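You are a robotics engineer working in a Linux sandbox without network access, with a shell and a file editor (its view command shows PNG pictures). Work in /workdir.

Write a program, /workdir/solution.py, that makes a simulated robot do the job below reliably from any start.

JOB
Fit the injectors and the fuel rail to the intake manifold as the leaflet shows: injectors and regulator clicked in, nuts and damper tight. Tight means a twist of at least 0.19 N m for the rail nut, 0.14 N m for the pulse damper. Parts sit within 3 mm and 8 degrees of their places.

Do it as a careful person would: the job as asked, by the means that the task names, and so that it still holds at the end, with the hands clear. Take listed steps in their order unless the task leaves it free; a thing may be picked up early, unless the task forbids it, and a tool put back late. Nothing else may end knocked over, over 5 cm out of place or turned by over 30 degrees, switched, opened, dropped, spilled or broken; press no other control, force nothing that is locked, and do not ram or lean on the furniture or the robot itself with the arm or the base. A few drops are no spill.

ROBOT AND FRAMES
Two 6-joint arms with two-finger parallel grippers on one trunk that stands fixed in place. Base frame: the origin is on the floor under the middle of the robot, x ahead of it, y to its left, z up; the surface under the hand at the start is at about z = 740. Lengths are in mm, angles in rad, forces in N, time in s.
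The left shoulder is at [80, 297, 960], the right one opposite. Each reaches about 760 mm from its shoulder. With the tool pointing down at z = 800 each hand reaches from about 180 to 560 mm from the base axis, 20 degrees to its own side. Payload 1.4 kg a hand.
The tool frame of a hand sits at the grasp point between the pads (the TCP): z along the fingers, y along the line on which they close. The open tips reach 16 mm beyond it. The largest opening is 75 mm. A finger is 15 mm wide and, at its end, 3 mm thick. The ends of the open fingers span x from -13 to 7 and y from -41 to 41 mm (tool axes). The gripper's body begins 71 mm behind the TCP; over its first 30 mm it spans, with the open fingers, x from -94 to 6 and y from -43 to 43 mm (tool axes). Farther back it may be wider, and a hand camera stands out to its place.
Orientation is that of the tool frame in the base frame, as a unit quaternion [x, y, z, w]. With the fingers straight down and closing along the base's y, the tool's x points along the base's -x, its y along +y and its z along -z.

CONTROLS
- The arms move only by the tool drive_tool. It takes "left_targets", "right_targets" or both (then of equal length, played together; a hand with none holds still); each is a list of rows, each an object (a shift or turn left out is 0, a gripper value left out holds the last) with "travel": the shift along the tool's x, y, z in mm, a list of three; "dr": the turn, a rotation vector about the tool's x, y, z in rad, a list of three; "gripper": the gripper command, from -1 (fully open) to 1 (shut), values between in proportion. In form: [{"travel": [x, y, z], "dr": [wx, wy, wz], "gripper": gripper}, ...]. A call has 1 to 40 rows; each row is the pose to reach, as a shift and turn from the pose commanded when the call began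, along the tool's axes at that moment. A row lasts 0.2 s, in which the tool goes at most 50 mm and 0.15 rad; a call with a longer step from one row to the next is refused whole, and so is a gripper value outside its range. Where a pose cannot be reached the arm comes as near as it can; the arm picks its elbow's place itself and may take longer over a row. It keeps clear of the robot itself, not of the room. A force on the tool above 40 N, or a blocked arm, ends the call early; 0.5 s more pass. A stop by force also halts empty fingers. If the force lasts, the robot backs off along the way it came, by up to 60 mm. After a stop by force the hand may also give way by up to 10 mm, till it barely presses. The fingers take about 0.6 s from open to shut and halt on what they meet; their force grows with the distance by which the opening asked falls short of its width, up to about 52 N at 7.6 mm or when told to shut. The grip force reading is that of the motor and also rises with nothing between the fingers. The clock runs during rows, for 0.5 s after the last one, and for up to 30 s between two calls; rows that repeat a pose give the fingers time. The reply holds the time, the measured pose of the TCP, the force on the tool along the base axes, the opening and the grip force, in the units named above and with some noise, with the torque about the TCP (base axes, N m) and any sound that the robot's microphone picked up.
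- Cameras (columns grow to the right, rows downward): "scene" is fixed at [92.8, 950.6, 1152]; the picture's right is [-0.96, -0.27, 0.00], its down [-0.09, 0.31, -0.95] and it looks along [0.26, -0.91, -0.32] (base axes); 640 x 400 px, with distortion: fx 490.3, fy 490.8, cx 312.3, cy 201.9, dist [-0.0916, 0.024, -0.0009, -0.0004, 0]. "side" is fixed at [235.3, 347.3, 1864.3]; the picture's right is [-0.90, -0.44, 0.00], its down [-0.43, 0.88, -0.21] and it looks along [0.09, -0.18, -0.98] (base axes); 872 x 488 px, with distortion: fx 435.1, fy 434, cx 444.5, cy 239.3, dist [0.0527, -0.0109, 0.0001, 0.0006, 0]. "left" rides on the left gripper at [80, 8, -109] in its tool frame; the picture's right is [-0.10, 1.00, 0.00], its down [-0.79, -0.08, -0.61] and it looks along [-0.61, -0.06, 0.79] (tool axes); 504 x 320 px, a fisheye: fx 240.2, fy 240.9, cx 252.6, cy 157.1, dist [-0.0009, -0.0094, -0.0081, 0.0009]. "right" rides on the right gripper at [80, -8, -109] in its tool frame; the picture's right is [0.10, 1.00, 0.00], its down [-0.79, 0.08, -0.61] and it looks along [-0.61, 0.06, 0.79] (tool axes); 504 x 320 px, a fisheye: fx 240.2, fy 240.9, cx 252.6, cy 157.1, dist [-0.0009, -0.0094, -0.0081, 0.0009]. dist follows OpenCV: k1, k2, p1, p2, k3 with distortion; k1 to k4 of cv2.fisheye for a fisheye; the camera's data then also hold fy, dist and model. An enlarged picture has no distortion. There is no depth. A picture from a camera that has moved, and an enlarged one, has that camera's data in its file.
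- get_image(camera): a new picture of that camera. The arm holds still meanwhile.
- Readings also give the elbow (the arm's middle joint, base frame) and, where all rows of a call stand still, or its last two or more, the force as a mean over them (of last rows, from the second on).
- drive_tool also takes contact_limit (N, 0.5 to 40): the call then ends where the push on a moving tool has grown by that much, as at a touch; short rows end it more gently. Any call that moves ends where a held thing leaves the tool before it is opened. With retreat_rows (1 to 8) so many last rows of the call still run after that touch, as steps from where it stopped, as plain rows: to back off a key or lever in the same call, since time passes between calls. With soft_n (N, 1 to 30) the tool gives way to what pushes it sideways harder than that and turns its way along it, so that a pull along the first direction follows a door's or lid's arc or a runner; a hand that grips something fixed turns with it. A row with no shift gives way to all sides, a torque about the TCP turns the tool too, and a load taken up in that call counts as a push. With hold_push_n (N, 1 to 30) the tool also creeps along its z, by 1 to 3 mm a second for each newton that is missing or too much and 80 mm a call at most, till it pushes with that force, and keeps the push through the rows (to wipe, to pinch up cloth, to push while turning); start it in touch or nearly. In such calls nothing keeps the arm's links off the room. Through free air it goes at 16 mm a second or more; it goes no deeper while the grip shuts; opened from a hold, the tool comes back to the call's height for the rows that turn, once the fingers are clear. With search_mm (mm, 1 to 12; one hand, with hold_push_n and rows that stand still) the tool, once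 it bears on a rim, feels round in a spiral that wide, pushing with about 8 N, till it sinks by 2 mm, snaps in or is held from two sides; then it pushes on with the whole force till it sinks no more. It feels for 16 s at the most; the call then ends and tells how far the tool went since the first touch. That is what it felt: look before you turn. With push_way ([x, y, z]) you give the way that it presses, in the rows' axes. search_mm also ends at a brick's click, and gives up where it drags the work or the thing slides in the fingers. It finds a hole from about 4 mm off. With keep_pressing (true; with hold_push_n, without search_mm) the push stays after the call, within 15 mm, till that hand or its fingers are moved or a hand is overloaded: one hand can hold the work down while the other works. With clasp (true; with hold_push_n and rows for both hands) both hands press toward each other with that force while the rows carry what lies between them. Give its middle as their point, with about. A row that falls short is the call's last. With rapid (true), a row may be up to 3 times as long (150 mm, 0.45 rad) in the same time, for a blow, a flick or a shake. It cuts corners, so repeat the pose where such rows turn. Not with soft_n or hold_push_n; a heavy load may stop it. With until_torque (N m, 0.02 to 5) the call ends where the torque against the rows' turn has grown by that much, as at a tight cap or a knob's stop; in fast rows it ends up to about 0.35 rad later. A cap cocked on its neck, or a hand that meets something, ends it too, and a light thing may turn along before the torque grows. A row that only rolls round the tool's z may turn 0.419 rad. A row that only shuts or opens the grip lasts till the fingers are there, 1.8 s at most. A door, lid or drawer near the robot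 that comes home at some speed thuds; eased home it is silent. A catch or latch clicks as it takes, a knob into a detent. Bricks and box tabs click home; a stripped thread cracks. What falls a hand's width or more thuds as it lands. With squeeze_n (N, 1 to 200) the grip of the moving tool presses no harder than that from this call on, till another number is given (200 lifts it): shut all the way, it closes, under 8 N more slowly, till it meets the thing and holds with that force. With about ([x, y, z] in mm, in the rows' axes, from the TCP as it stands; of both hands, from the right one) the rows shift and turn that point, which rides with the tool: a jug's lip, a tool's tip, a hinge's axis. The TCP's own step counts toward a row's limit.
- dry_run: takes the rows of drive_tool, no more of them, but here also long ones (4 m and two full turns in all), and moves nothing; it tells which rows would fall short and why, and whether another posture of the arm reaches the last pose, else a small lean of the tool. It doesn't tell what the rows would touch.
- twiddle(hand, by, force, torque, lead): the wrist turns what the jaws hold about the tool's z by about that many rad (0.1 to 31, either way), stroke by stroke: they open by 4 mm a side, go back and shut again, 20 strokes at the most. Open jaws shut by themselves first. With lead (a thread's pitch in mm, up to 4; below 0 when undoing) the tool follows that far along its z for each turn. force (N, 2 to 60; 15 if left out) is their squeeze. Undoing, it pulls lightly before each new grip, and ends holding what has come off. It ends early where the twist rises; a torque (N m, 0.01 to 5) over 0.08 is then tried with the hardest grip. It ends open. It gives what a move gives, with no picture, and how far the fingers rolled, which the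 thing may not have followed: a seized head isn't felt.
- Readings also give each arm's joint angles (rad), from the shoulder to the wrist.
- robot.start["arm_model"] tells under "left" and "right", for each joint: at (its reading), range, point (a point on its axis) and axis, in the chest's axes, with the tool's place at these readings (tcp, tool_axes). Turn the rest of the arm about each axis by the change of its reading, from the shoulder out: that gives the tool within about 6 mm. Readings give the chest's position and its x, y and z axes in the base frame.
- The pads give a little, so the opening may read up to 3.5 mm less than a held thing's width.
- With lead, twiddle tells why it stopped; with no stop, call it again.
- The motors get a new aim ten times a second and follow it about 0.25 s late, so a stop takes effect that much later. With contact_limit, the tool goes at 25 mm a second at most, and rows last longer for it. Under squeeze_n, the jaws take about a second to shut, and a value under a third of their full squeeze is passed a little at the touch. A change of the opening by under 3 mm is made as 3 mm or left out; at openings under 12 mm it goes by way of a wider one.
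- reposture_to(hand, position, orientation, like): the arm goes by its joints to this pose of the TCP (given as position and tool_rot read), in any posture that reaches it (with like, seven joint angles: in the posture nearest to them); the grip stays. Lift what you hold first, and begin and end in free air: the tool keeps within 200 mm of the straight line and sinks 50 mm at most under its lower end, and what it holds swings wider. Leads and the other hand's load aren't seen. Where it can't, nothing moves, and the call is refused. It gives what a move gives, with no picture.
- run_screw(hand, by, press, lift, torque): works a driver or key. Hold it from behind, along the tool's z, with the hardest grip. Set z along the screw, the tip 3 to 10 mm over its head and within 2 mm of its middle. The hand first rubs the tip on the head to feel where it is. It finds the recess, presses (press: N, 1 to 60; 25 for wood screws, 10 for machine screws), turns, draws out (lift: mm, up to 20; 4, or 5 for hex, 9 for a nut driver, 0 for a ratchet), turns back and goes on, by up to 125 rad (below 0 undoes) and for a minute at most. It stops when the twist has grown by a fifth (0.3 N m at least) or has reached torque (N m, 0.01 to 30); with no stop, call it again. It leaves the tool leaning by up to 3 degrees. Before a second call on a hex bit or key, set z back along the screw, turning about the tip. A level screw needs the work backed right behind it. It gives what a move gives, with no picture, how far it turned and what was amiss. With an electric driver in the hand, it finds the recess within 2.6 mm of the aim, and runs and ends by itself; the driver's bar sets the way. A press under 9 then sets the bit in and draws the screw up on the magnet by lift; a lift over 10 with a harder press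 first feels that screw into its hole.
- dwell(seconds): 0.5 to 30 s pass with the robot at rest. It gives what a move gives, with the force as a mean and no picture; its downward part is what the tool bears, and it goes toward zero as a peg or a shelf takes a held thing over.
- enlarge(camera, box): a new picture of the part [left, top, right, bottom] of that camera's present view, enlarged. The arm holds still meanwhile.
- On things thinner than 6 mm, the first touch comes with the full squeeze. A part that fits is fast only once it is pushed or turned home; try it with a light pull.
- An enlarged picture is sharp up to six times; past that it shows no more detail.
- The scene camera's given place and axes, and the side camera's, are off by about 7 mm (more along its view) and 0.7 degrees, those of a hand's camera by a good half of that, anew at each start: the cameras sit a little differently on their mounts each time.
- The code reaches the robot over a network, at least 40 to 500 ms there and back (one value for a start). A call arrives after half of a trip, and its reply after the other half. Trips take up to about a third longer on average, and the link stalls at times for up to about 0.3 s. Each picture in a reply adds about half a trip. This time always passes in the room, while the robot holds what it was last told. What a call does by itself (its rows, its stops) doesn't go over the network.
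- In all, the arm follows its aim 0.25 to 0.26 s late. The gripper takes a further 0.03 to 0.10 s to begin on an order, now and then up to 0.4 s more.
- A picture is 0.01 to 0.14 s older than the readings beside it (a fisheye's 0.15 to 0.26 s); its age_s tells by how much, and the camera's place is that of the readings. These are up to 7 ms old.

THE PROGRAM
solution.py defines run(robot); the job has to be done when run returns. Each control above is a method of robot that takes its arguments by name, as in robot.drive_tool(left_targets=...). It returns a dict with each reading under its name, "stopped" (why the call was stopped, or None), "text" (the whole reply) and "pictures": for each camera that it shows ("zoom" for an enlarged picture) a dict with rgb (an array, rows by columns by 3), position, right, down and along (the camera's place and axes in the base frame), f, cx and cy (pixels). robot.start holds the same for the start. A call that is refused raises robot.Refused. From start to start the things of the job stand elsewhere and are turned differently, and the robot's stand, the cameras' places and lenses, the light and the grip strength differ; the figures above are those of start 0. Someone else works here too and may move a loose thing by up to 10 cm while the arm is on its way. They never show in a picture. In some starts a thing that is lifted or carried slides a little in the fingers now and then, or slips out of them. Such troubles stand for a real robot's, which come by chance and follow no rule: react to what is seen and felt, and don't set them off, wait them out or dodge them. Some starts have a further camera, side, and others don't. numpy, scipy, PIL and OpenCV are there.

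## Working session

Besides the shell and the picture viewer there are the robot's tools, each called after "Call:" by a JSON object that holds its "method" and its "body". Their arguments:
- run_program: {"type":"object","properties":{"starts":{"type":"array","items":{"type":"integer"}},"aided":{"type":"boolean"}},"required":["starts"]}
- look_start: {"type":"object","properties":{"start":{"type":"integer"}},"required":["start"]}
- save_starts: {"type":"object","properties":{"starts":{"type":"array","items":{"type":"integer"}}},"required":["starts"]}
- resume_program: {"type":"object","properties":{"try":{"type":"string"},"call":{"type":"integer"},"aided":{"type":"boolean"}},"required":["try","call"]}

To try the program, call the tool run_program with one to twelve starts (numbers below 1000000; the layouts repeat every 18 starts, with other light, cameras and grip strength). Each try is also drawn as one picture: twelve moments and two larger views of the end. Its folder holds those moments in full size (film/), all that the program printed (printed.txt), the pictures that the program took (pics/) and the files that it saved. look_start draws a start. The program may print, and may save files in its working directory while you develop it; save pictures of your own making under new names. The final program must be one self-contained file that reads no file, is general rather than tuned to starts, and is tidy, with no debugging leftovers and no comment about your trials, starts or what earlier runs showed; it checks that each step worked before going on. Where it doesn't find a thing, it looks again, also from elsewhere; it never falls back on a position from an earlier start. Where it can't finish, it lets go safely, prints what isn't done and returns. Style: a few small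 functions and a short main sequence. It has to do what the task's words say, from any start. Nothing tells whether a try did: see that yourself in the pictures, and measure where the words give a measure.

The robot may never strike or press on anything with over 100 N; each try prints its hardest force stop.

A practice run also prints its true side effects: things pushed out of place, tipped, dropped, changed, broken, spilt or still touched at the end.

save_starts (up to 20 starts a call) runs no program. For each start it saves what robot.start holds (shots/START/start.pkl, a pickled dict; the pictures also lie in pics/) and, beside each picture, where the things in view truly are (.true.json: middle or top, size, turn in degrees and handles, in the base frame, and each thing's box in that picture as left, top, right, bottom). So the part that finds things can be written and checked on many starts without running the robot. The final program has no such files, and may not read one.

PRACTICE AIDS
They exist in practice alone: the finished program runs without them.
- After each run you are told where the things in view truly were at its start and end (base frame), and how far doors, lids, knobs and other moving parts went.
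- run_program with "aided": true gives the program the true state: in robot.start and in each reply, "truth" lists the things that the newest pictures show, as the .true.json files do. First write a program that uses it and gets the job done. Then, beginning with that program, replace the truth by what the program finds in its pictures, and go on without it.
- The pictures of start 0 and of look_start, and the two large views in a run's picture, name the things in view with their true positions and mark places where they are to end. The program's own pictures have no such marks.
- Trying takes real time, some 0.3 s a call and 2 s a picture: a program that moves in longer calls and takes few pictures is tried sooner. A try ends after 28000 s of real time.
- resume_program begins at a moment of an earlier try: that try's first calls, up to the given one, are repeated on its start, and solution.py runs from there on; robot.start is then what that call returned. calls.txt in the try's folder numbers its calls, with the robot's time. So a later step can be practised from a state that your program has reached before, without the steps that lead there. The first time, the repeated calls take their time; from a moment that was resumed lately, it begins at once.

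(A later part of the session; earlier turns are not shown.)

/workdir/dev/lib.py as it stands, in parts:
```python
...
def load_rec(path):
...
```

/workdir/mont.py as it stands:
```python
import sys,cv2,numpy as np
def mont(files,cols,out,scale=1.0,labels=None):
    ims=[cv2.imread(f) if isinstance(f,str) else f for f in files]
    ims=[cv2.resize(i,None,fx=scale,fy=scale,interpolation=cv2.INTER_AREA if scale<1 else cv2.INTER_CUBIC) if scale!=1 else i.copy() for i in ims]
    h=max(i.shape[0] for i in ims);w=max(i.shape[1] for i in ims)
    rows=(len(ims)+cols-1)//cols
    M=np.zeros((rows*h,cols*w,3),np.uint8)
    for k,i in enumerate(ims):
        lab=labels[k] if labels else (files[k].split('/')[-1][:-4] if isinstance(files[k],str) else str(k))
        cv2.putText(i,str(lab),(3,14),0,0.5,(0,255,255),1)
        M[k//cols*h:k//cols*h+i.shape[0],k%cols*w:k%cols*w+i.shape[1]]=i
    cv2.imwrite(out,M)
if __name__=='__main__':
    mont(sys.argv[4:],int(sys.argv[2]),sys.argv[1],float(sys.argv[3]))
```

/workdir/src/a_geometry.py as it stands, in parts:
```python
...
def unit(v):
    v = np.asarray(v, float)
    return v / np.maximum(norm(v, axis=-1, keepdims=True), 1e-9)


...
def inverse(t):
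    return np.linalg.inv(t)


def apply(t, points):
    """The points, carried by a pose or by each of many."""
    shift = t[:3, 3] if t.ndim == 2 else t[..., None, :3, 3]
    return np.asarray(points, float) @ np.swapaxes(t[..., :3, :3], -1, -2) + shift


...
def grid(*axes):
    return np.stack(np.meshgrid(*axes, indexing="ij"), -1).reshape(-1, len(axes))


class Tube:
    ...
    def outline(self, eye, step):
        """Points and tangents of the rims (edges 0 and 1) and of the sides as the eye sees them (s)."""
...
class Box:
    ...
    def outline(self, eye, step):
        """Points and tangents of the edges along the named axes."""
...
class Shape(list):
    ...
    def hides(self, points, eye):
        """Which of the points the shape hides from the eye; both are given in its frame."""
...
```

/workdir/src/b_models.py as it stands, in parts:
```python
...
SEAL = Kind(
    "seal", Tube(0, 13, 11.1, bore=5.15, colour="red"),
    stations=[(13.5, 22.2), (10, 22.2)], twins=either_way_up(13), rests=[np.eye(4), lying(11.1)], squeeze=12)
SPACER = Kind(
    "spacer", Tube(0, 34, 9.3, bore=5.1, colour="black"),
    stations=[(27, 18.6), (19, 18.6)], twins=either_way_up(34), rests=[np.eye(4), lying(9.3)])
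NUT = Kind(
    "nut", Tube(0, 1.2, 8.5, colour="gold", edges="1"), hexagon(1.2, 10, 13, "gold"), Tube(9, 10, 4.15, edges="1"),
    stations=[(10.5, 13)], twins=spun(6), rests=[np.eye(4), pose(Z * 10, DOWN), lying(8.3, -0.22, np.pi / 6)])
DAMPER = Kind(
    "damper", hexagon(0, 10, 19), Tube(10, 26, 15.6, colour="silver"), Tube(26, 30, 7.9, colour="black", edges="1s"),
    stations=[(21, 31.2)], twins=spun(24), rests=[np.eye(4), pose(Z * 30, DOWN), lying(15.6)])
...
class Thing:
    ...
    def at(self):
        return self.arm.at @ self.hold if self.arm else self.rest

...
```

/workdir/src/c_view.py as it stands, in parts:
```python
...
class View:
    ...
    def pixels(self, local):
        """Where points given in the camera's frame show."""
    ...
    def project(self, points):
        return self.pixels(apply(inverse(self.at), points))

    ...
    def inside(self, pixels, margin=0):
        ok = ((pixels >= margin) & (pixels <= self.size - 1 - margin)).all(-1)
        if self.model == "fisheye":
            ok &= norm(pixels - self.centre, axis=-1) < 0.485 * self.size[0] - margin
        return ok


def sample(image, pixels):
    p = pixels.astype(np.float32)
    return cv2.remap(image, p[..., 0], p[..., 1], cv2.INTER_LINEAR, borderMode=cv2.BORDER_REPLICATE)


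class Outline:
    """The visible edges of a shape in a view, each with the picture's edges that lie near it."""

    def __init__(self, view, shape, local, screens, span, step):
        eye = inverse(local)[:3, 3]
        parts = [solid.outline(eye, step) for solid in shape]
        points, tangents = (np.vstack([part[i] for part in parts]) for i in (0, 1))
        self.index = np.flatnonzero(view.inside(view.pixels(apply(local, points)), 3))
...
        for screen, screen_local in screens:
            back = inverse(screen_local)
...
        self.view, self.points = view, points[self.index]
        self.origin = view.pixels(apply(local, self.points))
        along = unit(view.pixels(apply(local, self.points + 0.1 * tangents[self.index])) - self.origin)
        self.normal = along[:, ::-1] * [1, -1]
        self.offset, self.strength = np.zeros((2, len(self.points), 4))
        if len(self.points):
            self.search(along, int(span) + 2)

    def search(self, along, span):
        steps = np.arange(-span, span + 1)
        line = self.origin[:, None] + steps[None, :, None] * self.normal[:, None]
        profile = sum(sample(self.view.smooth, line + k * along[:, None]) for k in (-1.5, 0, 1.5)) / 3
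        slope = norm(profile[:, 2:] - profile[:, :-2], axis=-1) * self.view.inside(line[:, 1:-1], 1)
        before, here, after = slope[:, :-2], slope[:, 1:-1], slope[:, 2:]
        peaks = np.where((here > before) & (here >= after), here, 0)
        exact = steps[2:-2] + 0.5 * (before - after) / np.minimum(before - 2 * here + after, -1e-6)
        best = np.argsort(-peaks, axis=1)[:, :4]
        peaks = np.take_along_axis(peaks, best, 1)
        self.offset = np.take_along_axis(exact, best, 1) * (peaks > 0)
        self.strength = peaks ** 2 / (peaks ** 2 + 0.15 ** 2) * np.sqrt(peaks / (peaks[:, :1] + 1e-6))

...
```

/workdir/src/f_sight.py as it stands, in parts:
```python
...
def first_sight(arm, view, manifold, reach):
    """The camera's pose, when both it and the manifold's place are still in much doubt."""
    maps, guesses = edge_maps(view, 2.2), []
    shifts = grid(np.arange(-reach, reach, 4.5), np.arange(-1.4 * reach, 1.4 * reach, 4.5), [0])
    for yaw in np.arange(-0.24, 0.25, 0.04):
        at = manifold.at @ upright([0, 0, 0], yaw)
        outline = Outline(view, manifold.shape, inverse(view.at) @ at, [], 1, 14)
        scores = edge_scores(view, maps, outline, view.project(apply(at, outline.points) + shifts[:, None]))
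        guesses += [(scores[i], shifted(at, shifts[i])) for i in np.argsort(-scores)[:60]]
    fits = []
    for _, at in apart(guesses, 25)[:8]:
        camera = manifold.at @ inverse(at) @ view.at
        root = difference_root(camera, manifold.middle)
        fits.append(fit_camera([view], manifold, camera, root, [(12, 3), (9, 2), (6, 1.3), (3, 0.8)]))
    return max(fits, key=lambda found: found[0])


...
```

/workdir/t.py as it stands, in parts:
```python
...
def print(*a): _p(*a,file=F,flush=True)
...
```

View /tmp/a.png

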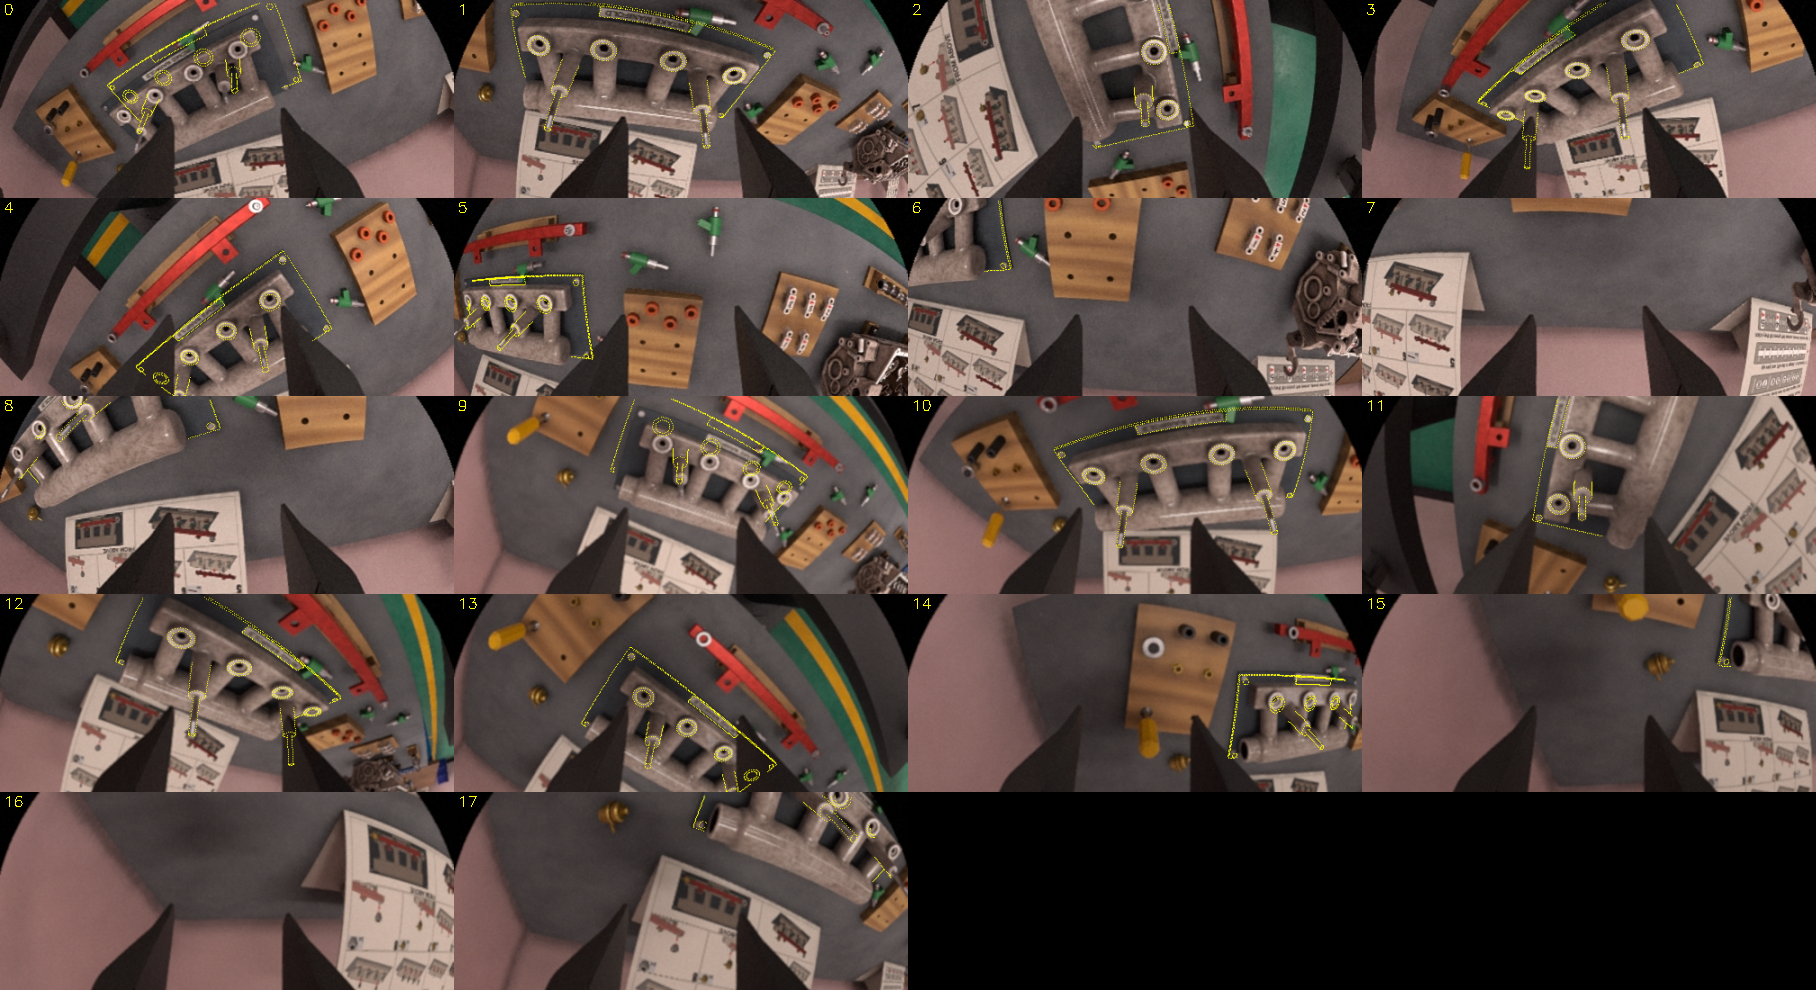

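Call:
{"method": "run_program", "body": {"starts": [1,2,5,8,9,10,12,13,15,16], "aided": true}}

```text
start 1: the program ran to its end; ended at 118 s after 89 calls; force stops 0; side effects: none; picture: runs/008_start1/film.png
truly, at the start (base frame, mm): injector seal middle [406.0, 260.0, 772.0], turned -82.0 degrees; injector seal middle [434.0, 231.0, 772.0], turned -82.0 degrees; injector seal middle [415.0, 196.0, 772.0], turned -82.0 degrees; injector seal middle [443.0, 168.0, 772.0], turned -82.0 degrees; rail spacer middle [495.0, -345.0, 783.0], turned -95.0 degrees; rail spacer middle [491.0, -395.0, 783.0], turned -95.0 degrees; fuel rail middle [400.0, -143.0, 777.0], turned -93.0 degrees; fuel injector middle [647.0, 308.0, 749.0], turned -150.0 degrees; fuel injector middle [648.0, 103.0, 753.0], turned 64.0 degrees; fuel injector middle [541.0, 126.0, 749.0], turned -96.0 degrees; fuel injector middle [619.0, 198.0, 749.0], turned 154.0 degrees; rail nut middle [555.0, -350.0, 771.0], turned -95.0 degrees; rail nut middle [551.0, -399.0, 771.0], turned -95.0 degrees; pressure regulator middle [544.0, -523.0, 758.0], turned 27.0 degrees; pulse damper middle [517.0, -440.0, 781.0], turned -95.0 degrees; rail rest middle [385.0, -142.0, 754.0], turned -93.0 degrees
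truly, at the end (base frame, mm): injector seal middle [406.0, 260.0, 772.0], turned -82.0 degrees; injector seal middle [434.0, 231.0, 772.0], turned -82.0 degrees; injector seal middle [415.0, 196.0, 772.0], turned -82.0 degrees; injector seal middle [443.0, 168.0, 772.0], turned -82.0 degrees; rail spacer middle [495.0, -345.0, 783.0], turned -95.0 degrees; rail spacer middle [491.0, -395.0, 783.0], turned -95.0 degrees; fuel rail middle [400.0, -143.0, 777.0], turned -93.0 degrees; fuel injector middle [647.0, 308.0, 749.0], turned -150.0 degrees; fuel injector middle [648.0, 103.0, 753.0], turned 64.0 degrees; fuel injector middle [541.0, 126.0, 749.0], turned -96.0 degrees; fuel injector middle [619.0, 198.0, 749.0], turned 154.0 degrees; rail nut middle [555.0, -350.0, 771.0], turned -95.0 degrees; rail nut middle [551.0, -399.0, 771.0], turned -95.0 degrees; pressure regulator middle [544.0, -523.0, 758.0], turned 27.0 degrees; pulse damper middle [517.0, -440.0, 781.0], turned -95.0 degrees; number three inlet cap middle [483.0, 460.0, 762.0], turned -90.0 degrees

start 2: the program ran to its end; ended at 104 s after 88 calls; force stops 0; side effects: none; picture: runs/008_start2/film.png
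truly, at the start (base frame, mm): injector seal middle [490.0, 398.0, 772.0], turned -90.0 degrees; injector seal middle [514.0, 366.0, 772.0], turned -90.0 degrees; injector seal middle [490.0, 334.0, 772.0], turned -90.0 degrees; injector seal middle [514.0, 302.0, 772.0], turned -90.0 degrees; rail spacer middle [492.0, -224.0, 783.0], turned -90.0 degrees; rail spacer middle [492.0, -274.0, 783.0], turned -90.0 degrees; fuel rail middle [451.0, 80.0, 777.0], turned -95.0 degrees; fuel injector middle [666.0, 481.0, 749.0], turned 76.0 degrees; fuel injector middle [802.0, 445.0, 749.0], turned -67.0 degrees; fuel injector middle [528.0, 233.0, 760.0], turned 72.0 degrees; fuel injector middle [427.0, 424.0, 749.0], turned -8.0 degrees; rail nut middle [552.0, -224.0, 771.0], turned -90.0 degrees; rail nut middle [552.0, -274.0, 771.0], turned -90.0 degrees; pressure regulator middle [413.0, -177.0, 758.0], turned -179.0 degrees; pulse damper middle [522.0, -317.0, 781.0], turned -90.0 degrees; fittings board middle [567.0, -269.0, 753.0], turned -90.0 degrees
truly, at the end (base frame, mm): injector seal middle [490.0, 398.0, 772.0], turned -90.0 degrees; injector seal middle [514.0, 366.0, 772.0], turned -90.0 degrees; injector seal middle [490.0, 334.0, 772.0], turned -90.0 degrees; injector seal middle [514.0, 302.0, 772.0], turned -90.0 degrees; rail spacer middle [492.0, -224.0, 783.0], turned -90.0 degrees; rail spacer middle [492.0, -274.0, 783.0], turned -90.0 degrees; fuel rail middle [451.0, 80.0, 777.0], turned -95.0 degrees; fuel injector middle [666.0, 481.0, 749.0], turned 76.0 degrees; fuel injector middle [802.0, 445.0, 749.0], turned -67.0 degrees; fuel injector middle [528.0, 233.0, 760.0], turned 72.0 degrees; fuel injector middle [427.0, 424.0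, 749.0], turned -8.0 degrees; rail nut middle [552.0, -224.0, 771.0], turned -90.0 degrees; rail nut middle [552.0, -274.0, 771.0], turned -90.0 degrees; pressure regulator middle [413.0, -177.0, 758.0], turned -179.0 degrees; pulse damper middle [522.0, -317.0, 781.0], turned -90.0 degrees; injector rack middle [575.0, 350.0, 753.0], turned -90.0 degrees

start 5: the program ran to its end; ended at 113 s after 90 calls; force stops 0; side effects: none; picture: runs/008_start5/film.png
truly, at the start (base frame, mm): injector seal middle [340.0, 348.0, 772.0], turned -90.0 degrees; injector seal middle [364.0, 316.0, 772.0], turned -90.0 degrees; injector seal middle [340.0, 284.0, 772.0], turned -90.0 degrees; injector seal middle [364.0, 252.0, 772.0], turned -90.0 degrees; rail spacer middle [342.0, -255.0, 783.0], turned -90.0 degrees; rail spacer middle [342.0, -305.0, 783.0], turned -90.0 degrees; fuel rail middle [358.0, 6.0, 768.0], turned 85.0 degrees; fuel injector middle [578.0, 412.0, 749.0], turned -104.0 degrees; fuel injector middle [328.0, 391.0, 749.0], turned -98.0 degrees; fuel injector middle [491.0, 177.0, 755.0], turned 76.0 degrees; fuel injector middle [595.0, 276.0, 749.0], turned -11.0 degrees; rail nut middle [402.0, -255.0, 771.0], turned -90.0 degrees; rail nut middle [402.0, -305.0, 771.0], turned -90.0 degrees; pressure regulator middle [431.0, -411.0, 758.0], turned -174.0 degrees; pulse damper middle [371.0, -348.0, 781.0], turned -90.0 degrees; yellow nut driver middle [486.0, -342.0, 808.0], turned -90.0 degrees
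truly, at the end (base frame, mm): injector seal middle [340.0, 348.0, 772.0], turned -90.0 degrees; injector seal middle [364.0, 316.0, 772.0], turned -90.0 degrees; injector seal middle [340.0, 284.0, 772.0], turned -90.0 degrees; injector seal middle [364.0, 252.0, 772.0], turned -90.0 degrees; rail spacer middle [342.0, -255.0, 783.0], turned -90.0 degrees; rail spacer middle [342.0, -305.0, 783.0], turned -90.0 degrees; fuel rail middle [358.0, 6.0, 768.0], turned 85.0 degrees; fuel injector middle [578.0, 412.0, 749.0], turned -104.0 degrees; fuel injector middle [328.0, 391.0, 749.0], turned -98.0 degrees; fuel injector middle [491.0, 177.0, 755.0], turned 76.0 degrees; fuel injector middle [595.0, 276.0, 749.0], turned -11.0 degrees; rail nut middle [402.0, -255.0, 771.0], turned -90.0 degrees; rail nut middle [402.0, -305.0, 771.0], turned -90.0 degrees; pressure regulator middle [431.0, -411.0, 758.0], turned -174.0 degrees; pulse damper middle [371.0, -348.0, 781.0], turned -90.0 degrees; yellow nut driver middle [486.0, -342.0, 808.0], turned -90.0 degrees

start 8: the program ran to its end; ended at 136 s after 89 calls; force stops 0; side effects: none; picture: runs/008_start8/film.png
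truly, at the start (base frame, mm): injector seal middle [390.0, 248.0, 772.0], turned -90.0 degrees; injector seal middle [414.0, 216.0, 772.0], turned -90.0 degrees; injector seal middle [390.0, 184.0, 772.0], turned -90.0 degrees; injector seal middle [414.0, 152.0, 772.0], turned -90.0 degrees; rail spacer middle [465.0, -417.0, 783.0], turned -73.0 degrees; rail spacer middle [480.0, -465.0, 783.0], turned -73.0 degrees; fuel rail middle [306.0, -110.0, 763.0], turned -84.0 degrees; fuel injector middle [415.0, 59.0, 752.0], turned 176.0 degrees; fuel injector middle [693.0, 268.0, 749.0], turned -109.0 degrees; fuel injector middle [598.0, 222.0, 749.0], turned 175.0 degrees; fuel injector middle [686.0, 112.0, 749.0], turned -37.0 degrees; rail nut middle [523.0, -400.0, 771.0], turned -73.0 degrees; rail nut middle [537.0, -447.0, 771.0], turned -73.0 degrees; pressure regulator middle [304.0, -432.0, 758.0], turned -79.0 degrees; pulse damper middle [521.0, -497.0, 781.0], turned -73.0 degrees; rail rest middle [342.0, -193.0, 754.0], turned -84.0 degrees
truly, at the end (base frame, mm): injector seal middle [390.0, 248.0, 772.0], turned -90.0 degrees; injector seal middle [414.0, 216.0, 772.0], turned -90.0 degrees; injector seal middle [390.0, 184.0, 772.0], turned -90.0 degrees; injector seal middle [414.0, 152.0, 772.0], turned -90.0 degrees; rail spacer middle [465.0, -417.0, 783.0], turned -73.0 degrees; rail spacer middle [480.0, -465.0, 783.0], turned -73.0 degrees; fuel rail middle [306.0, -110.0, 763.0], turned -84.0 degrees; fuel injector middle [415.0, 59.0, 752.0], turned 176.0 degrees; fuel injector middle [693.0, 268.0, 749.0], turned -109.0 degrees; fuel injector middle [598.0, 222.0, 749.0], turned 175.0 degrees; fuel injector middle [686.0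, 112.0, 749.0], turned -37.0 degrees; rail nut middle [523.0, -400.0, 771.0], turned -73.0 degrees; rail nut middle [537.0, -447.0, 771.0], turned -73.0 degrees; pressure regulator middle [304.0, -432.0, 758.0], turned -79.0 degrees; pulse damper middle [521.0, -497.0, 781.0], turned -73.0 degrees; number three inlet cap middle [433.0, 460.0, 762.0], turned -90.0 degrees

start 9: the program ran to its end; ended at 102 s after 89 calls; force stops 0; side effects: none; picture: runs/008_start9/film.png
truly, at the start (base frame, mm): injector seal middle [503.0, 348.0, 772.0], turned -101.0 degrees; injector seal middle [520.0, 312.0, 772.0], turned -101.0 degrees; injector seal middle [491.0, 285.0, 772.0], turned -101.0 degrees; injector seal middle [508.0, 249.0, 772.0], turned -101.0 degrees; rail spacer middle [402.0, -336.0, 783.0], turned -109.0 degrees; rail spacer middle [385.0, -384.0, 783.0], turned -109.0 degrees; fuel rail middle [356.0, -8.0, 763.0], turned 81.0 degrees; fuel injector middle [383.0, 202.0, 749.0], turned -158.0 degrees; fuel injector middle [511.0, -37.0, 777.0], turned -89.0 degrees; fuel injector middle [576.0, 137.0, 755.0], turned 48.0 degrees; fuel injector middle [393.0, 345.0, 749.0], turned -158.0 degrees; rail nut middle [458.0, -356.0, 771.0], turned -109.0 degrees; rail nut middle [442.0, -403.0, 771.0], turned -109.0 degrees; pressure regulator middle [639.0, -349.0, 758.0], turned -7.0 degrees; pulse damper middle [400.0, -434.0, 781.0], turned -109.0 degrees; rail rest middle [334.0, 31.0, 754.0], turned -97.0 degrees
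truly, at the end (base frame, mm): injector seal middle [503.0, 348.0, 772.0], turned -101.0 degrees; injector seal middle [520.0, 312.0, 772.0], turned -101.0 degrees; injector seal middle [491.0, 285.0, 772.0], turned -101.0 degrees; injector seal middle [508.0, 249.0, 772.0], turned -101.0 degrees; rail spacer middle [402.0, -336.0, 783.0], turned -109.0 degrees; rail spacer middle [385.0, -384.0, 783.0], turned -109.0 degrees; fuel rail middle [356.0, -8.0, 763.0], turned 81.0 degrees; fuel injector middle [383.0, 202.0, 749.0], turned -158.0 degrees; fuel injector middle [511.0, -37.0, 777.0], turned -89.0 degrees; fuel injector middle [576.0, 137.0, 755.0], turned 48.0 degrees; fuel injector middle [393.0, 345.0, 749.0], turned -158.0 degrees; rail nut middle [458.0, -356.0, 771.0], turned -109.0 degrees; rail nut middle [442.0, -403.0, 771.0], turned -109.0 degrees; pressure regulator middle [639.0, -349.0, 758.0], turned -7.0 degrees; pulse damper middle [400.0, -434.0, 781.0], turned -109.0 degrees; yellow nut driver middle [511.0, -466.0, 808.0], turned -109.0 degrees

start 10: the program ran to its end; ended at 96 s after 90 calls; force stops 0; side effects: none; picture: runs/008_start10/film.png
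truly, at the start (base frame, mm): injector seal middle [513.0, 275.0, 772.0], turned -86.0 degrees; injector seal middle [539.0, 244.0, 772.0], turned -86.0 degrees; injector seal middle [518.0, 211.0, 772.0], turned -86.0 degrees; injector seal middle [544.0, 181.0, 772.0], turned -86.0 degrees; rail spacer middle [439.0, -435.0, 783.0], turned -61.0 degrees; rail spacer middle [464.0, -479.0, 783.0], turned -61.0 degrees; fuel rail middle [435.0, -101.0, 777.0], turned -83.0 degrees; fuel injector middle [698.0, 321.0, 749.0], turned 76.0 degrees; fuel injector middle [399.0, 218.0, 749.0], turned 37.0 degrees; fuel injector middle [403.0, 359.0, 749.0], turned 46.0 degrees; fuel injector middle [710.0, 118.0, 749.0], turned 63.0 degrees; rail nut middle [492.0, -406.0, 771.0], turned -61.0 degrees; rail nut middle [516.0, -450.0, 771.0], turned -61.0 degrees; pressure regulator middle [692.0, -214.0, 758.0], turned 75.0 degrees; pulse damper middle [511.0, -502.0, 781.0], turned -61.0 degrees; number three inlet cap middle [483.0, 460.0, 762.0], turned -90.0 degrees
truly, at the end (base frame, mm): injector seal middle [513.0, 275.0, 772.0], turned -86.0 degrees; injector seal middle [539.0, 244.0, 772.0], turned -86.0 degrees; injector seal middle [518.0, 211.0, 772.0], turned -86.0 degrees; injector seal middle [544.0, 181.0, 772.0], turned -86.0 degrees; rail spacer middle [439.0, -435.0, 783.0], turned -61.0 degrees; rail spacer middle [464.0, -479.0, 783.0], turned -61.0 degrees; fuel rail middle [435.0, -101.0, 777.0], turned -83.0 degrees; fuel injector middle [698.0, 321.0, 749.0], turned 76.0 degrees; fuel injector middle [399.0, 218.0, 749.0], turned 37.0 degrees; fuel injector middle [403.0, 359.0, 749.0], turned 46.0 degrees; fuel injector middle [710.0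, 118.0, 749.0], turned 63.0 degrees; rail nut middle [492.0, -406.0, 771.0], turned -61.0 degrees; rail nut middle [516.0, -450.0, 771.0], turned -61.0 degrees; pressure regulator middle [692.0, -214.0, 758.0], turned 75.0 degrees; pulse damper middle [511.0, -502.0, 781.0], turned -61.0 degrees; number three inlet cap middle [483.0, 460.0, 762.0], turned -90.0 degrees

start 12: the program ran to its end; ended at 95 s after 88 calls; force stops 0; side effects: none; picture: runs/008_start12/film.png
truly, at the start (base frame, mm): injector seal middle [413.0, 492.0, 772.0], turned -98.0 degrees; injector seal middle [432.0, 457.0, 772.0], turned -98.0 degrees; injector seal middle [404.0, 428.0, 772.0], turned -98.0 degrees; injector seal middle [423.0, 393.0, 772.0], turned -98.0 degrees; rail spacer middle [419.0, -180.0, 783.0], turned -88.0 degrees; rail spacer middle [421.0, -230.0, 783.0], turned -88.0 degrees; fuel rail middle [360.0, 100.0, 777.0], turned -91.0 degrees; fuel injector middle [296.0, 469.0, 749.0], turned -139.0 degrees; fuel injector middle [431.0, 131.0, 753.0], turned 176.0 degrees; fuel injector middle [307.0, 357.0, 749.0], turned 139.0 degrees; fuel injector middle [300.0, 283.0, 749.0], turned 18.0 degrees; rail nut middle [479.0, -178.0, 771.0], turned -88.0 degrees; rail nut middle [481.0, -228.0, 771.0], turned -88.0 degrees; pressure regulator middle [367.0, -76.0, 760.0], turned -161.0 degrees; pulse damper middle [452.0, -272.0, 781.0], turned -88.0 degrees; fittings board middle [495.0, -222.0, 753.0], turned -88.0 degrees
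truly, at the end (base frame, mm): injector seal middle [413.0, 492.0, 772.0], turned -98.0 degrees; injector seal middle [432.0, 457.0, 772.0], turned -98.0 degrees; injector seal middle [404.0, 428.0, 772.0], turned -98.0 degrees; injector seal middle [423.0, 393.0, 772.0], turned -98.0 degrees; rail spacer middle [419.0, -180.0, 783.0], turned -88.0 degrees; rail spacer middle [421.0, -230.0, 783.0], turned -88.0 degrees; fuel rail middle [358.0, 100.0, 777.0], turned -91.0 degrees; fuel injector middle [296.0, 469.0, 749.0], turned -139.0 degrees; fuel injector middle [431.0, 131.0, 753.0], turned 176.0 degrees; fuel injector middle [307.0, 357.0, 749.0], turned 139.0 degrees; fuel injector middle [300.0, 283.0, 749.0], turned 18.0 degrees; rail nut middle [479.0, -178.0, 771.0], turned -88.0 degrees; rail nut middle [481.0, -228.0, 771.0], turned -88.0 degrees; pressure regulator middle [358.0, -78.0, 758.0], turned -165.0 degrees; pulse damper middle [452.0, -272.0, 781.0], turned -88.0 degrees; injector rack middle [490.0, 432.0, 753.0], turned -98.0 degrees

start 13: the program ran to its end; ended at 101 s after 88 calls; force stops 0; side effects: none; picture: runs/008_start13/film.png
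truly, at the start (base frame, mm): injector seal middle [440.0, 298.0, 772.0], turned -90.0 degrees; injector seal middle [464.0, 266.0, 772.0], turned -90.0 degrees; injector seal middle [440.0, 234.0, 772.0], turned -90.0 degrees; injector seal middle [464.0, 202.0, 772.0], turned -90.0 degrees; rail spacer middle [442.0, -377.0, 783.0], turned -73.0 degrees; rail spacer middle [457.0, -424.0, 783.0], turned -73.0 degrees; fuel rail middle [387.0, -70.0, 777.0], turned -96.0 degrees; fuel injector middle [354.0, 262.0, 749.0], turned -76.0 degrees; fuel injector middle [725.0, 234.0, 749.0], turned -91.0 degrees; fuel injector middle [475.0, 15.0, 753.0], turned -160.0 degrees; fuel injector middle [642.0, 163.0, 751.0], turned 67.0 degrees; rail nut middle [499.0, -359.0, 771.0], turned -73.0 degrees; rail nut middle [514.0, -406.0, 771.0], turned -73.0 degrees; pressure regulator middle [579.0, -276.0, 758.0], turned 92.0 degrees; pulse damper middle [498.0, -456.0, 781.0], turned -73.0 degrees; number three inlet cap middle [483.0, 510.0, 762.0], turned -90.0 degrees
truly, at the end (base frame, mm): injector seal middle [440.0, 298.0, 772.0], turned -90.0 degrees; injector seal middle [464.0, 266.0, 772.0], turned -90.0 degrees; injector seal middle [440.0, 234.0, 772.0], turned -90.0 degrees; injector seal middle [464.0, 202.0, 772.0], turned -90.0 degrees; rail spacer middle [442.0, -377.0, 783.0], turned -73.0 degrees; rail spacer middle [457.0, -424.0, 783.0], turned -73.0 degrees; fuel rail middle [387.0, -70.0, 777.0], turned -96.0 degrees; fuel injector middle [354.0, 262.0, 749.0], turned -76.0 degrees; fuel injector middle [725.0, 234.0, 749.0], turned -91.0 degrees; fuel injector middle [475.0, 15.0, 753.0], turned -160.0 degrees; fuel injector middle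 [642.0, 163.0, 751.0], turned 67.0 degrees; rail nut middle [499.0, -359.0, 771.0], turned -73.0 degrees; rail nut middle [514.0, -406.0, 771.0], turned -73.0 degrees; pressure regulator middle [579.0, -276.0, 758.0], turned 92.0 degrees; pulse damper middle [498.0, -456.0, 781.0], turned -73.0 degrees; number three inlet cap middle [483.0, 510.0, 762.0], turned -90.0 degrees

start 15: the program ran to its end; ended at 103 s after 89 calls; force stops 0; side effects: none; picture: runs/008_start15/film.png
truly, at the start (base frame, mm): injector seal middle [475.0, 329.0, 772.0], turned -92.0 degrees; injector seal middle [498.0, 296.0, 772.0], turned -92.0 degrees; injector seal middle [473.0, 265.0, 772.0], turned -92.0 degrees; injector seal middle [496.0, 232.0, 772.0], turned -92.0 degrees; rail spacer middle [382.0, -319.0, 783.0], turned -89.0 degrees; rail spacer middle [382.0, -369.0, 783.0], turned -89.0 degrees; fuel rail middle [316.0, -72.0, 777.0], turned 94.0 degrees; fuel injector middle [447.0, 416.0, 749.0], turned 113.0 degrees; fuel injector middle [478.0, 161.0, 749.0], turned -106.0 degrees; fuel injector middle [417.0, 12.0, 750.0], turned -158.0 degrees; fuel injector middle [357.0, 289.0, 749.0], turned -135.0 degrees; rail nut middle [442.0, -318.0, 771.0], turned -89.0 degrees; rail nut middle [442.0, -368.0, 771.0], turned -89.0 degrees; pressure regulator middle [401.0, -477.0, 758.0], turned 35.0 degrees; pulse damper middle [413.0, -411.0, 781.0], turned -89.0 degrees; rail rest middle [334.0, -85.0, 754.0], turned -99.0 degrees
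truly, at the end (base frame, mm): injector seal middle [475.0, 329.0, 772.0], turned -92.0 degrees; injector seal middle [498.0, 296.0, 772.0], turned -92.0 degrees; injector seal middle [473.0, 265.0, 772.0], turned -92.0 degrees; injector seal middle [496.0, 232.0, 772.0], turned -92.0 degrees; rail spacer middle [382.0, -319.0, 783.0], turned -89.0 degrees; rail spacer middle [382.0, -369.0, 783.0], turned -89.0 degrees; fuel rail middle [316.0, -72.0, 777.0], turned 94.0 degrees; fuel injector middle [447.0, 416.0, 749.0], turned 113.0 degrees; fuel injector middle [478.0, 161.0, 749.0], turned -106.0 degrees; fuel injector middle [417.0, 12.0, 750.0], turned -158.0 degrees; fuel injector middle [357.0, 289.0, 749.0], turned -135.0 degrees; rail nut middle [442.0, -318.0, 771.0], turned -89.0 degrees; rail nut middle [442.0, -368.0, 771.0], turned -89.0 degrees; pressure regulator middle [401.0, -477.0, 758.0], turned 35.0 degrees; pulse damper middle [413.0, -411.0, 781.0], turned -89.0 degrees; number three inlet cap middle [433.0, 510.0, 762.0], turned -90.0 degrees

start 16: the program ran to its end; ended at 126 s after 88 calls; force stops 0; side effects: none; picture: runs/008_start16/film.png
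truly, at the start (base frame, mm): injector seal middle [391.0, 428.0, 772.0], turned -87.0 degrees; injector seal middle [417.0, 397.0, 772.0], turned -87.0 degrees; injector seal middle [395.0, 364.0, 772.0], turned -87.0 degrees; injector seal middle [420.0, 334.0, 772.0], turned -87.0 degrees; rail spacer middle [403.0, -139.0, 783.0], turned -99.0 degrees; rail spacer middle [395.0, -188.0, 783.0], turned -99.0 degrees; fuel rail middle [393.0, 100.0, 777.0], turned -86.0 degrees; fuel injector middle [455.0, 252.0, 749.0], turned 161.0 degrees; fuel injector middle [697.0, 215.0, 750.0], turned 21.0 degrees; fuel injector middle [664.0, 382.0, 749.0], turned -83.0 degrees; fuel injector middle [648.0, 471.0, 749.0], turned 96.0 degrees; rail nut middle [462.0, -147.0, 771.0], turned -99.0 degrees; rail nut middle [455.0, -197.0, 771.0], turned -99.0 degrees; pressure regulator middle [534.0, -334.0, 758.0], turned -85.0 degrees; pulse damper middle [419.0, -235.0, 781.0], turned -99.0 degrees; yellow nut driver middle [533.0, -246.0, 808.0], turned -99.0 degrees
truly, at the end (base frame, mm): injector seal middle [391.0, 428.0, 772.0], turned -87.0 degrees; injector seal middle [417.0, 397.0, 772.0], turned -87.0 degrees; injector seal middle [395.0, 364.0, 772.0], turned -87.0 degrees; injector seal middle [420.0, 334.0, 772.0], turned -87.0 degrees; rail spacer middle [403.0, -139.0, 783.0], turned -99.0 degrees; rail spacer middle [395.0, -188.0, 783.0], turned -99.0 degrees; fuel rail middle [393.0, 100.0, 777.0], turned -86.0 degrees; fuel injector middle [455.0, 252.0, 749.0], turned 161.0 degrees; fuel injector middle [697.0, 215.0, 750.0], turned 21.0 degrees; fuel injector middle [664.0, 382.0, 749.0], turned -83.0 degrees; fuel injector middle [648.0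, 471.0, 749.0], turned 96.0 degrees; rail nut middle [462.0, -147.0, 771.0], turned -99.0 degrees; rail nut middle [455.0, -197.0, 771.0], turned -99.0 degrees; pressure regulator middle [534.0, -334.0, 758.0], turned -85.0 degrees; pulse damper middle [419.0, -235.0, 781.0], turned -99.0 degrees; injector rack middle [479.0, 385.0, 753.0], turned -87.0 degrees
```

```bash
cd /workdir; for d in runs/008_*; do echo $d $(grep -E 'mount|first|loc' $d/log.txt | sed -E 's/.*(mount \(np.float64\(|first |loc [a-z]+ )(0\.[0-9]{2}).*/\2/' | tr '\n' ' ') $(tail -1 $d/log.txt | cut -c1-9) $(grep -c Trace $d/log.txt) $(grep 'man' $d/log.txt | tail -1); done; ls -la --time-style=full-iso runs/008_*/rec.pkl | awk '{print $7,$9}'; cd dev; python3 - <<'E'
from lib import *
ims=[]
for f in sorted(glob.glob('/workdir/runs/00[78]*/rec.pkl')):
    V,man,TR=load_rec(f)
    g=grid(np.arange(950,150,-2.5),np.arange(750,-700,-2.5),[742]);sh=(320,580)
    acc=np.zeros(sh+(3,));W=np.zeros(sh)+1e-9
    for v in V:
        if v.model!='fisheye' or v.tag=='first':continue
        p=v.project(g).reshape(sh+(2,));ok=v.inside(p,3)&((p[...,1]<130)|(np.abs(p[...,0]-252)>75+1.0*(p[...,1]-130)))
        r=unit(g-v.at[:3,3]);w=ok*(np.abs(r[:,2]).reshape(sh)**30+1e-12)
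        acc+=sample(v.rgb,p)*w[...,None];W+=w
    ims.append(np.clip(acc/W[...,None],0,255).astype('u1')[...,::-1].copy())
mont(ims,3,'/tmp/a.png',1,[f.split('/')[-2] for f in sorted(glob.glob('/workdir/runs/00[78]*/rec.pkl'))])
E
```

```text
runs/008_start1 0.74 0.73 0.70 0.75 0.74 0.73 0.70 0.74 0.70 0.75 [-0. - 0 [ 31.4] man [536.9 -98.9 740. ] []
runs/008_start10 0.75 0.74 0.74 0.78 0.75 0.68 0.74 0.76 0.72 0.75 [-0. - 0 [ 27.6] man [ 525.32 -102.26 740. ] []
runs/008_start12 0.76 0.76 0.73 0.73 0.71 0.73 0.72 0.75 0.73 0.70 [ 0. - 0 [ 29.5] man [489.43 95.84 740. ] []
runs/008_start13 0.75 0.74 0.70 0.74 0.74 0.71 0.71 0.73 0.73 0.72 [ -0. 0 [ 31.1] man [516.71 -47.78 740. ] []
runs/008_start15 0.71 0.75 0.67 0.72 0.67 0.66 0.74 0.74 0.72 0.77 [-0. 0 [ 24.5] man [487.51 -49.27 740. ] []
runs/008_start16 0.76 0.74 0.74 0.76 0.73 0.76 0.66 0.73 0.68 0.67 [-0. - 0 [ 31.5] man [535.52 96.72 740. ] []
runs/008_start2 0.76 0.74 0.74 0.76 0.75 0.74 0.74 0.78 0.75 0.77 [-0. 0 [ 26.7] man [581.65 51.23 740. ] []
runs/008_start5 0.76 0.71 0.72 0.72 0.73 0.73 0.70 0.69 0.70 0.72 [ 0. - 0 [ 29.1] man [408.09 -5.64 740. ] []
runs/008_start8 0.74 0.73 0.72 0.75 0.76 0.76 0.70 0.72 0.70 0.73 [-0. 0 [ 30.0] man [473.67 -98.39 740. ] []
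runs/008_start9 0.73 0.75 0.70 0.73 0.71 0.73 0.71 0.75 0.72 0.75 [-0. - 0 [ 32.5] man [476.44 -56.1 740. ] []
16:06:00.905970294 runs/008_start1/rec.pkl
16:05:40.341969426 runs/008_start10/rec.pkl
16:05:58.538395727 runs/008_start12/rec.pkl
16:05:59.143345689 runs/008_start13/rec.pkl
16:05:35.020018695 runs/008_start15/rec.pkl
16:05:44.045969582 runs/008_start16/rec.pkl
16:06:04.726296203 runs/008_start2/rec.pkl
16:06:04.175393459 runs/008_start5/rec.pkl
16:05:46.181969673 runs/008_start8/rec.pkl
16:05:59.637970240 runs/008_start9/rec.pkl
```

View /tmp/a.png

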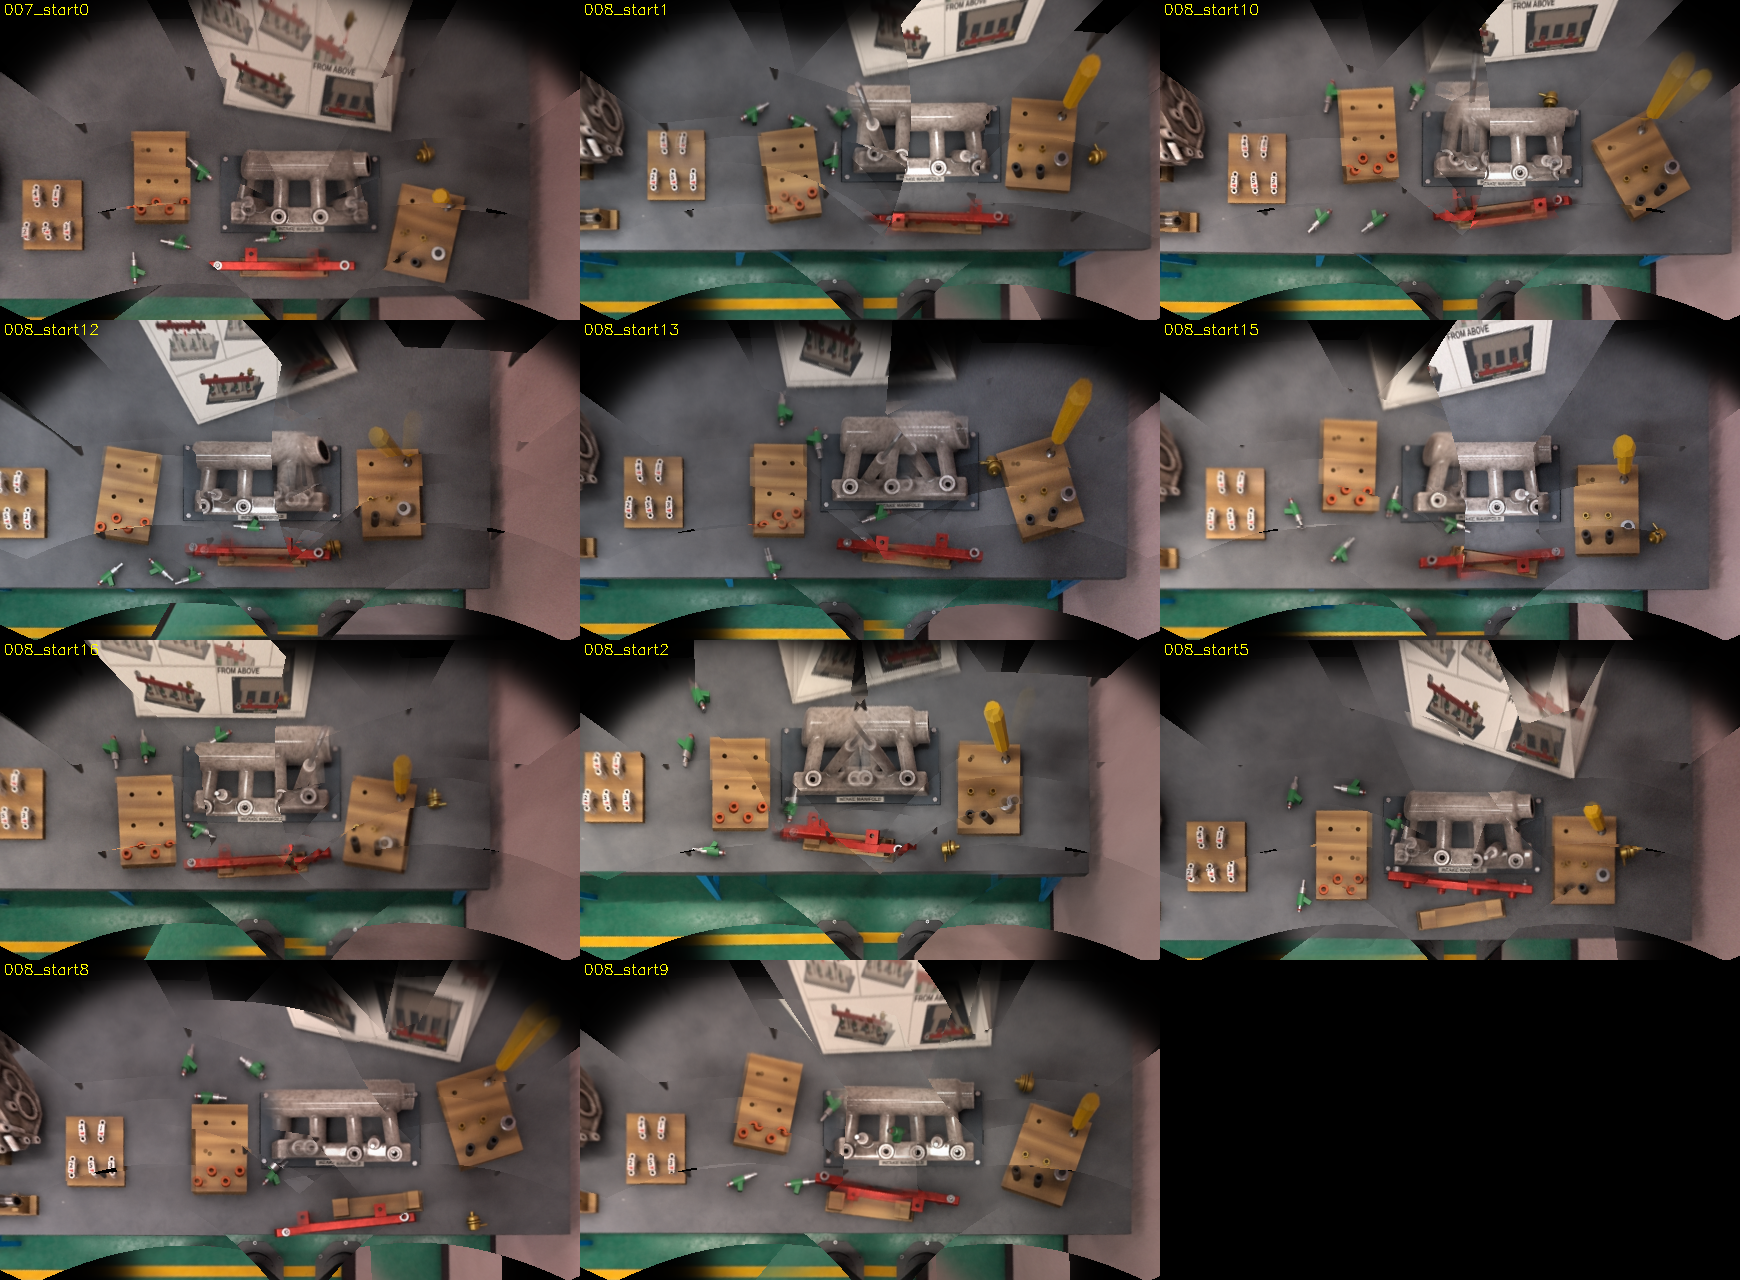

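```bash
cd /workdir; python3 - <<'E'
s=open('src/c_view.py').read()
old=s[s.index('class Outline:'):s.index('    def search(self')]
new='''class Outline:
    """The visible edges of a shape in a view, each with the picture's edges that lie near it."""

    def __init__(self, view, shape, local, screens, span, step):
        eye = inverse(local)[:3, 3]
        parts = [solid.outline(eye, step) for solid in shape]
        points, tangents = (np.vstack([part[i] for part in parts]) for i in (0, 1))
        self.index = np.flatnonzero(view.inside(view.pixels(apply(local, points)), 3))
        self.index = self.index[~shape.hides(points[self.index], eye)]
        self.whole = len(self.index)
        for screen, screen_local in screens:
            back = inverse(screen_local)
            self.index = self.index[~screen.hides(apply(back @ local, points[self.index]), back[:3, 3])]
        self.view, self.points = view, points[self.index]
        self.origin = view.pixels(apply(local, self.points))
        along = unit(view.pixels(apply(local, self.points + 0.1 * tangents[self.index])) - self.origin)
        self.normal = along[:, ::-1] * [1, -1]
        self.offset, self.strength = np.zeros((2, len(self.points), 4))
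        if span and len(self.points):
            self.search(along, int(span) + 2)

'''
s=s.replace(old,new);open('src/c_view.py','w').write(s)
s=open('src/f_sight.py').read().replace('@ at, [], 1, 14)','@ at, [], 0, 14)');open('src/f_sight.py','w').write(s)
E
cat > dev/c1.py <<'E'
from lib import *
names={'injector seal':(SEAL,[[0,8,13],[0,-8,13],[8,0,13],[-8,0,13]]),'rail spacer':(SPACER,[[0,7,34],[0,-7,34],[0,0,10]]),'rail nut':(NUT,[[0,5.5,10],[5.5,0,10],[-5.5,0,10],[0,-5.5,10],[-6,0,4]]),'pulse damper':(DAMPER,[[0,12,26],[0,-12,26],[12,0,26],[-12,0,26]])}
import matplotlib; matplotlib.use('Agg'); import matplotlib.pyplot as plt
E
python3 -c "import matplotlib" 2>&1; cat > dev/c1.py <<'E'
from lib import *
# scatter of normalised chroma for zoom pictures
ims=[];refs=[]
for f in sorted(glob.glob('/workdir/runs/00[78]*/rec.pkl')):
    V,man,TR=load_rec(f)
    for side in('left','right'):
        C=[];Tb=[]
        for v in V:
            if v.arm.side==side and v.tag=='cal' and v.model=='fisheye':
                P=apply(man,np.r_[grid([-10,10],np.arange(-150,150,10),[37]),grid([100,112],np.arange(-150,140,10),[66])]);p=v.project(P);p=p[v.inside(p)&(p[:,1]<130)]
                C.append(sample(v.smooth,p[None])[0])
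                P=apply(man,grid(np.arange(-150,200,10),np.arange(-300,300,10),[0]));p=v.project(P);p=p[v.inside(p)&(p[:,1]<130)];Tb.append(sample(v.smooth,p[None])[0])
        M=np.array([[1,-1,0],[0,1,-1],[1/3]*3]).T
        ref=np.median(np.vstack(C)@M,0);tb=np.median(np.vstack(Tb)@M,0);print(f[14:26],side,ref,tb-ref)
        im=np.zeros((200,260,3),'u1')
        for v in V:
            if v.arm.side==side and v.tag=='zoom':
                c=(v.smooth@M-ref).reshape(-1,3)[::3];x=np.clip((c[:,0]+1.1)*90,0,259).astype(int);y=np.clip((1.7-c[:,1])*90,0,199).astype(int);im[y,x]=np.clip(v.rgb.reshape(-1,3)[::3,::-1]*1.3,0,255)
        for g in np.arange(-1,1.8,.5):
            im[::4,int((g+1.1)*90)]=120 if g else 255
            if 0<=int((1.7-g)*90)<200: im[int((1.7-g)*90),::4]=120 if g else 255
        ims.append(im)
mont(ims,6,'/tmp/a.png',1.1)
E
cd dev; python3 c1.py
```

```text
Traceback (most recent call last):
  File "<string>", line 1, in <module>
    import matplotlib
ModuleNotFoundError: No module named 'matplotlib'
007_start0/r left [0.17 0.08 4.81] [-0.02 -0.02 -0.32]
007_start0/r right [0.16 0.08 4.79] [-0.02 -0.01 -0.32]
008_start1/r left [0.09 0.05 4.91] [-0.01 -0.01 -0.42]
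008_start1/r right [0.1  0.06 5.1 ] [-0.01 -0.01 -0.41]
008_start10/ left [0.14 0.08 5.03] [-0.01 -0.01 -0.43]
008_start10/ right [0.11 0.05 5.03] [-0.01 -0.01 -0.38]
008_start12/ left [0.08 0.03 4.97] [-0.01 -0.01 -0.34]
008_start12/ right [0.14 0.07 5.06] [-0.01 -0.01 -0.42]
008_start13/ left [0.1  0.04 4.85] [-0.01 -0.   -0.37]
008_start13/ right [0.08 0.01 4.99] [-0.01 -0.01 -0.43]
008_start15/ left [0.12 0.08 5.16] [-0.01 -0.01 -0.4 ]
008_start15/ right [0.08 0.01 5.13] [-0.01 -0.01 -0.38]
008_start16/ left [0.14 0.09 5.01] [-0.01 -0.01 -0.38]
008_start16/ right [0.13 0.07 5.1 ] [-0.   -0.01 -0.42]
008_start2/r left [0.13 0.1  5.12] [-0.01 -0.01 -0.4 ]
008_start2/r right [0.1  0.07 5.14] [-0.01 -0.01 -0.41]
008_start5/r left [0.13 0.07 4.85] [-0.01 -0.01 -0.35]
008_start5/r right [0.13 0.07 4.98] [-0.   -0.01 -0.37]
008_start8/r left [0.15 0.05 4.99] [-0.01 -0.01 -0.32]
008_start8/r right [0.15 0.06 5.06] [-0.02 -0.02 -0.41]
008_start9/r left [0.15 0.08 5.05] [-0.02 -0.01 -0.38]
008_start9/r right [0.11 0.08 5.02] [-0.03 -0.02 -0.42]
```

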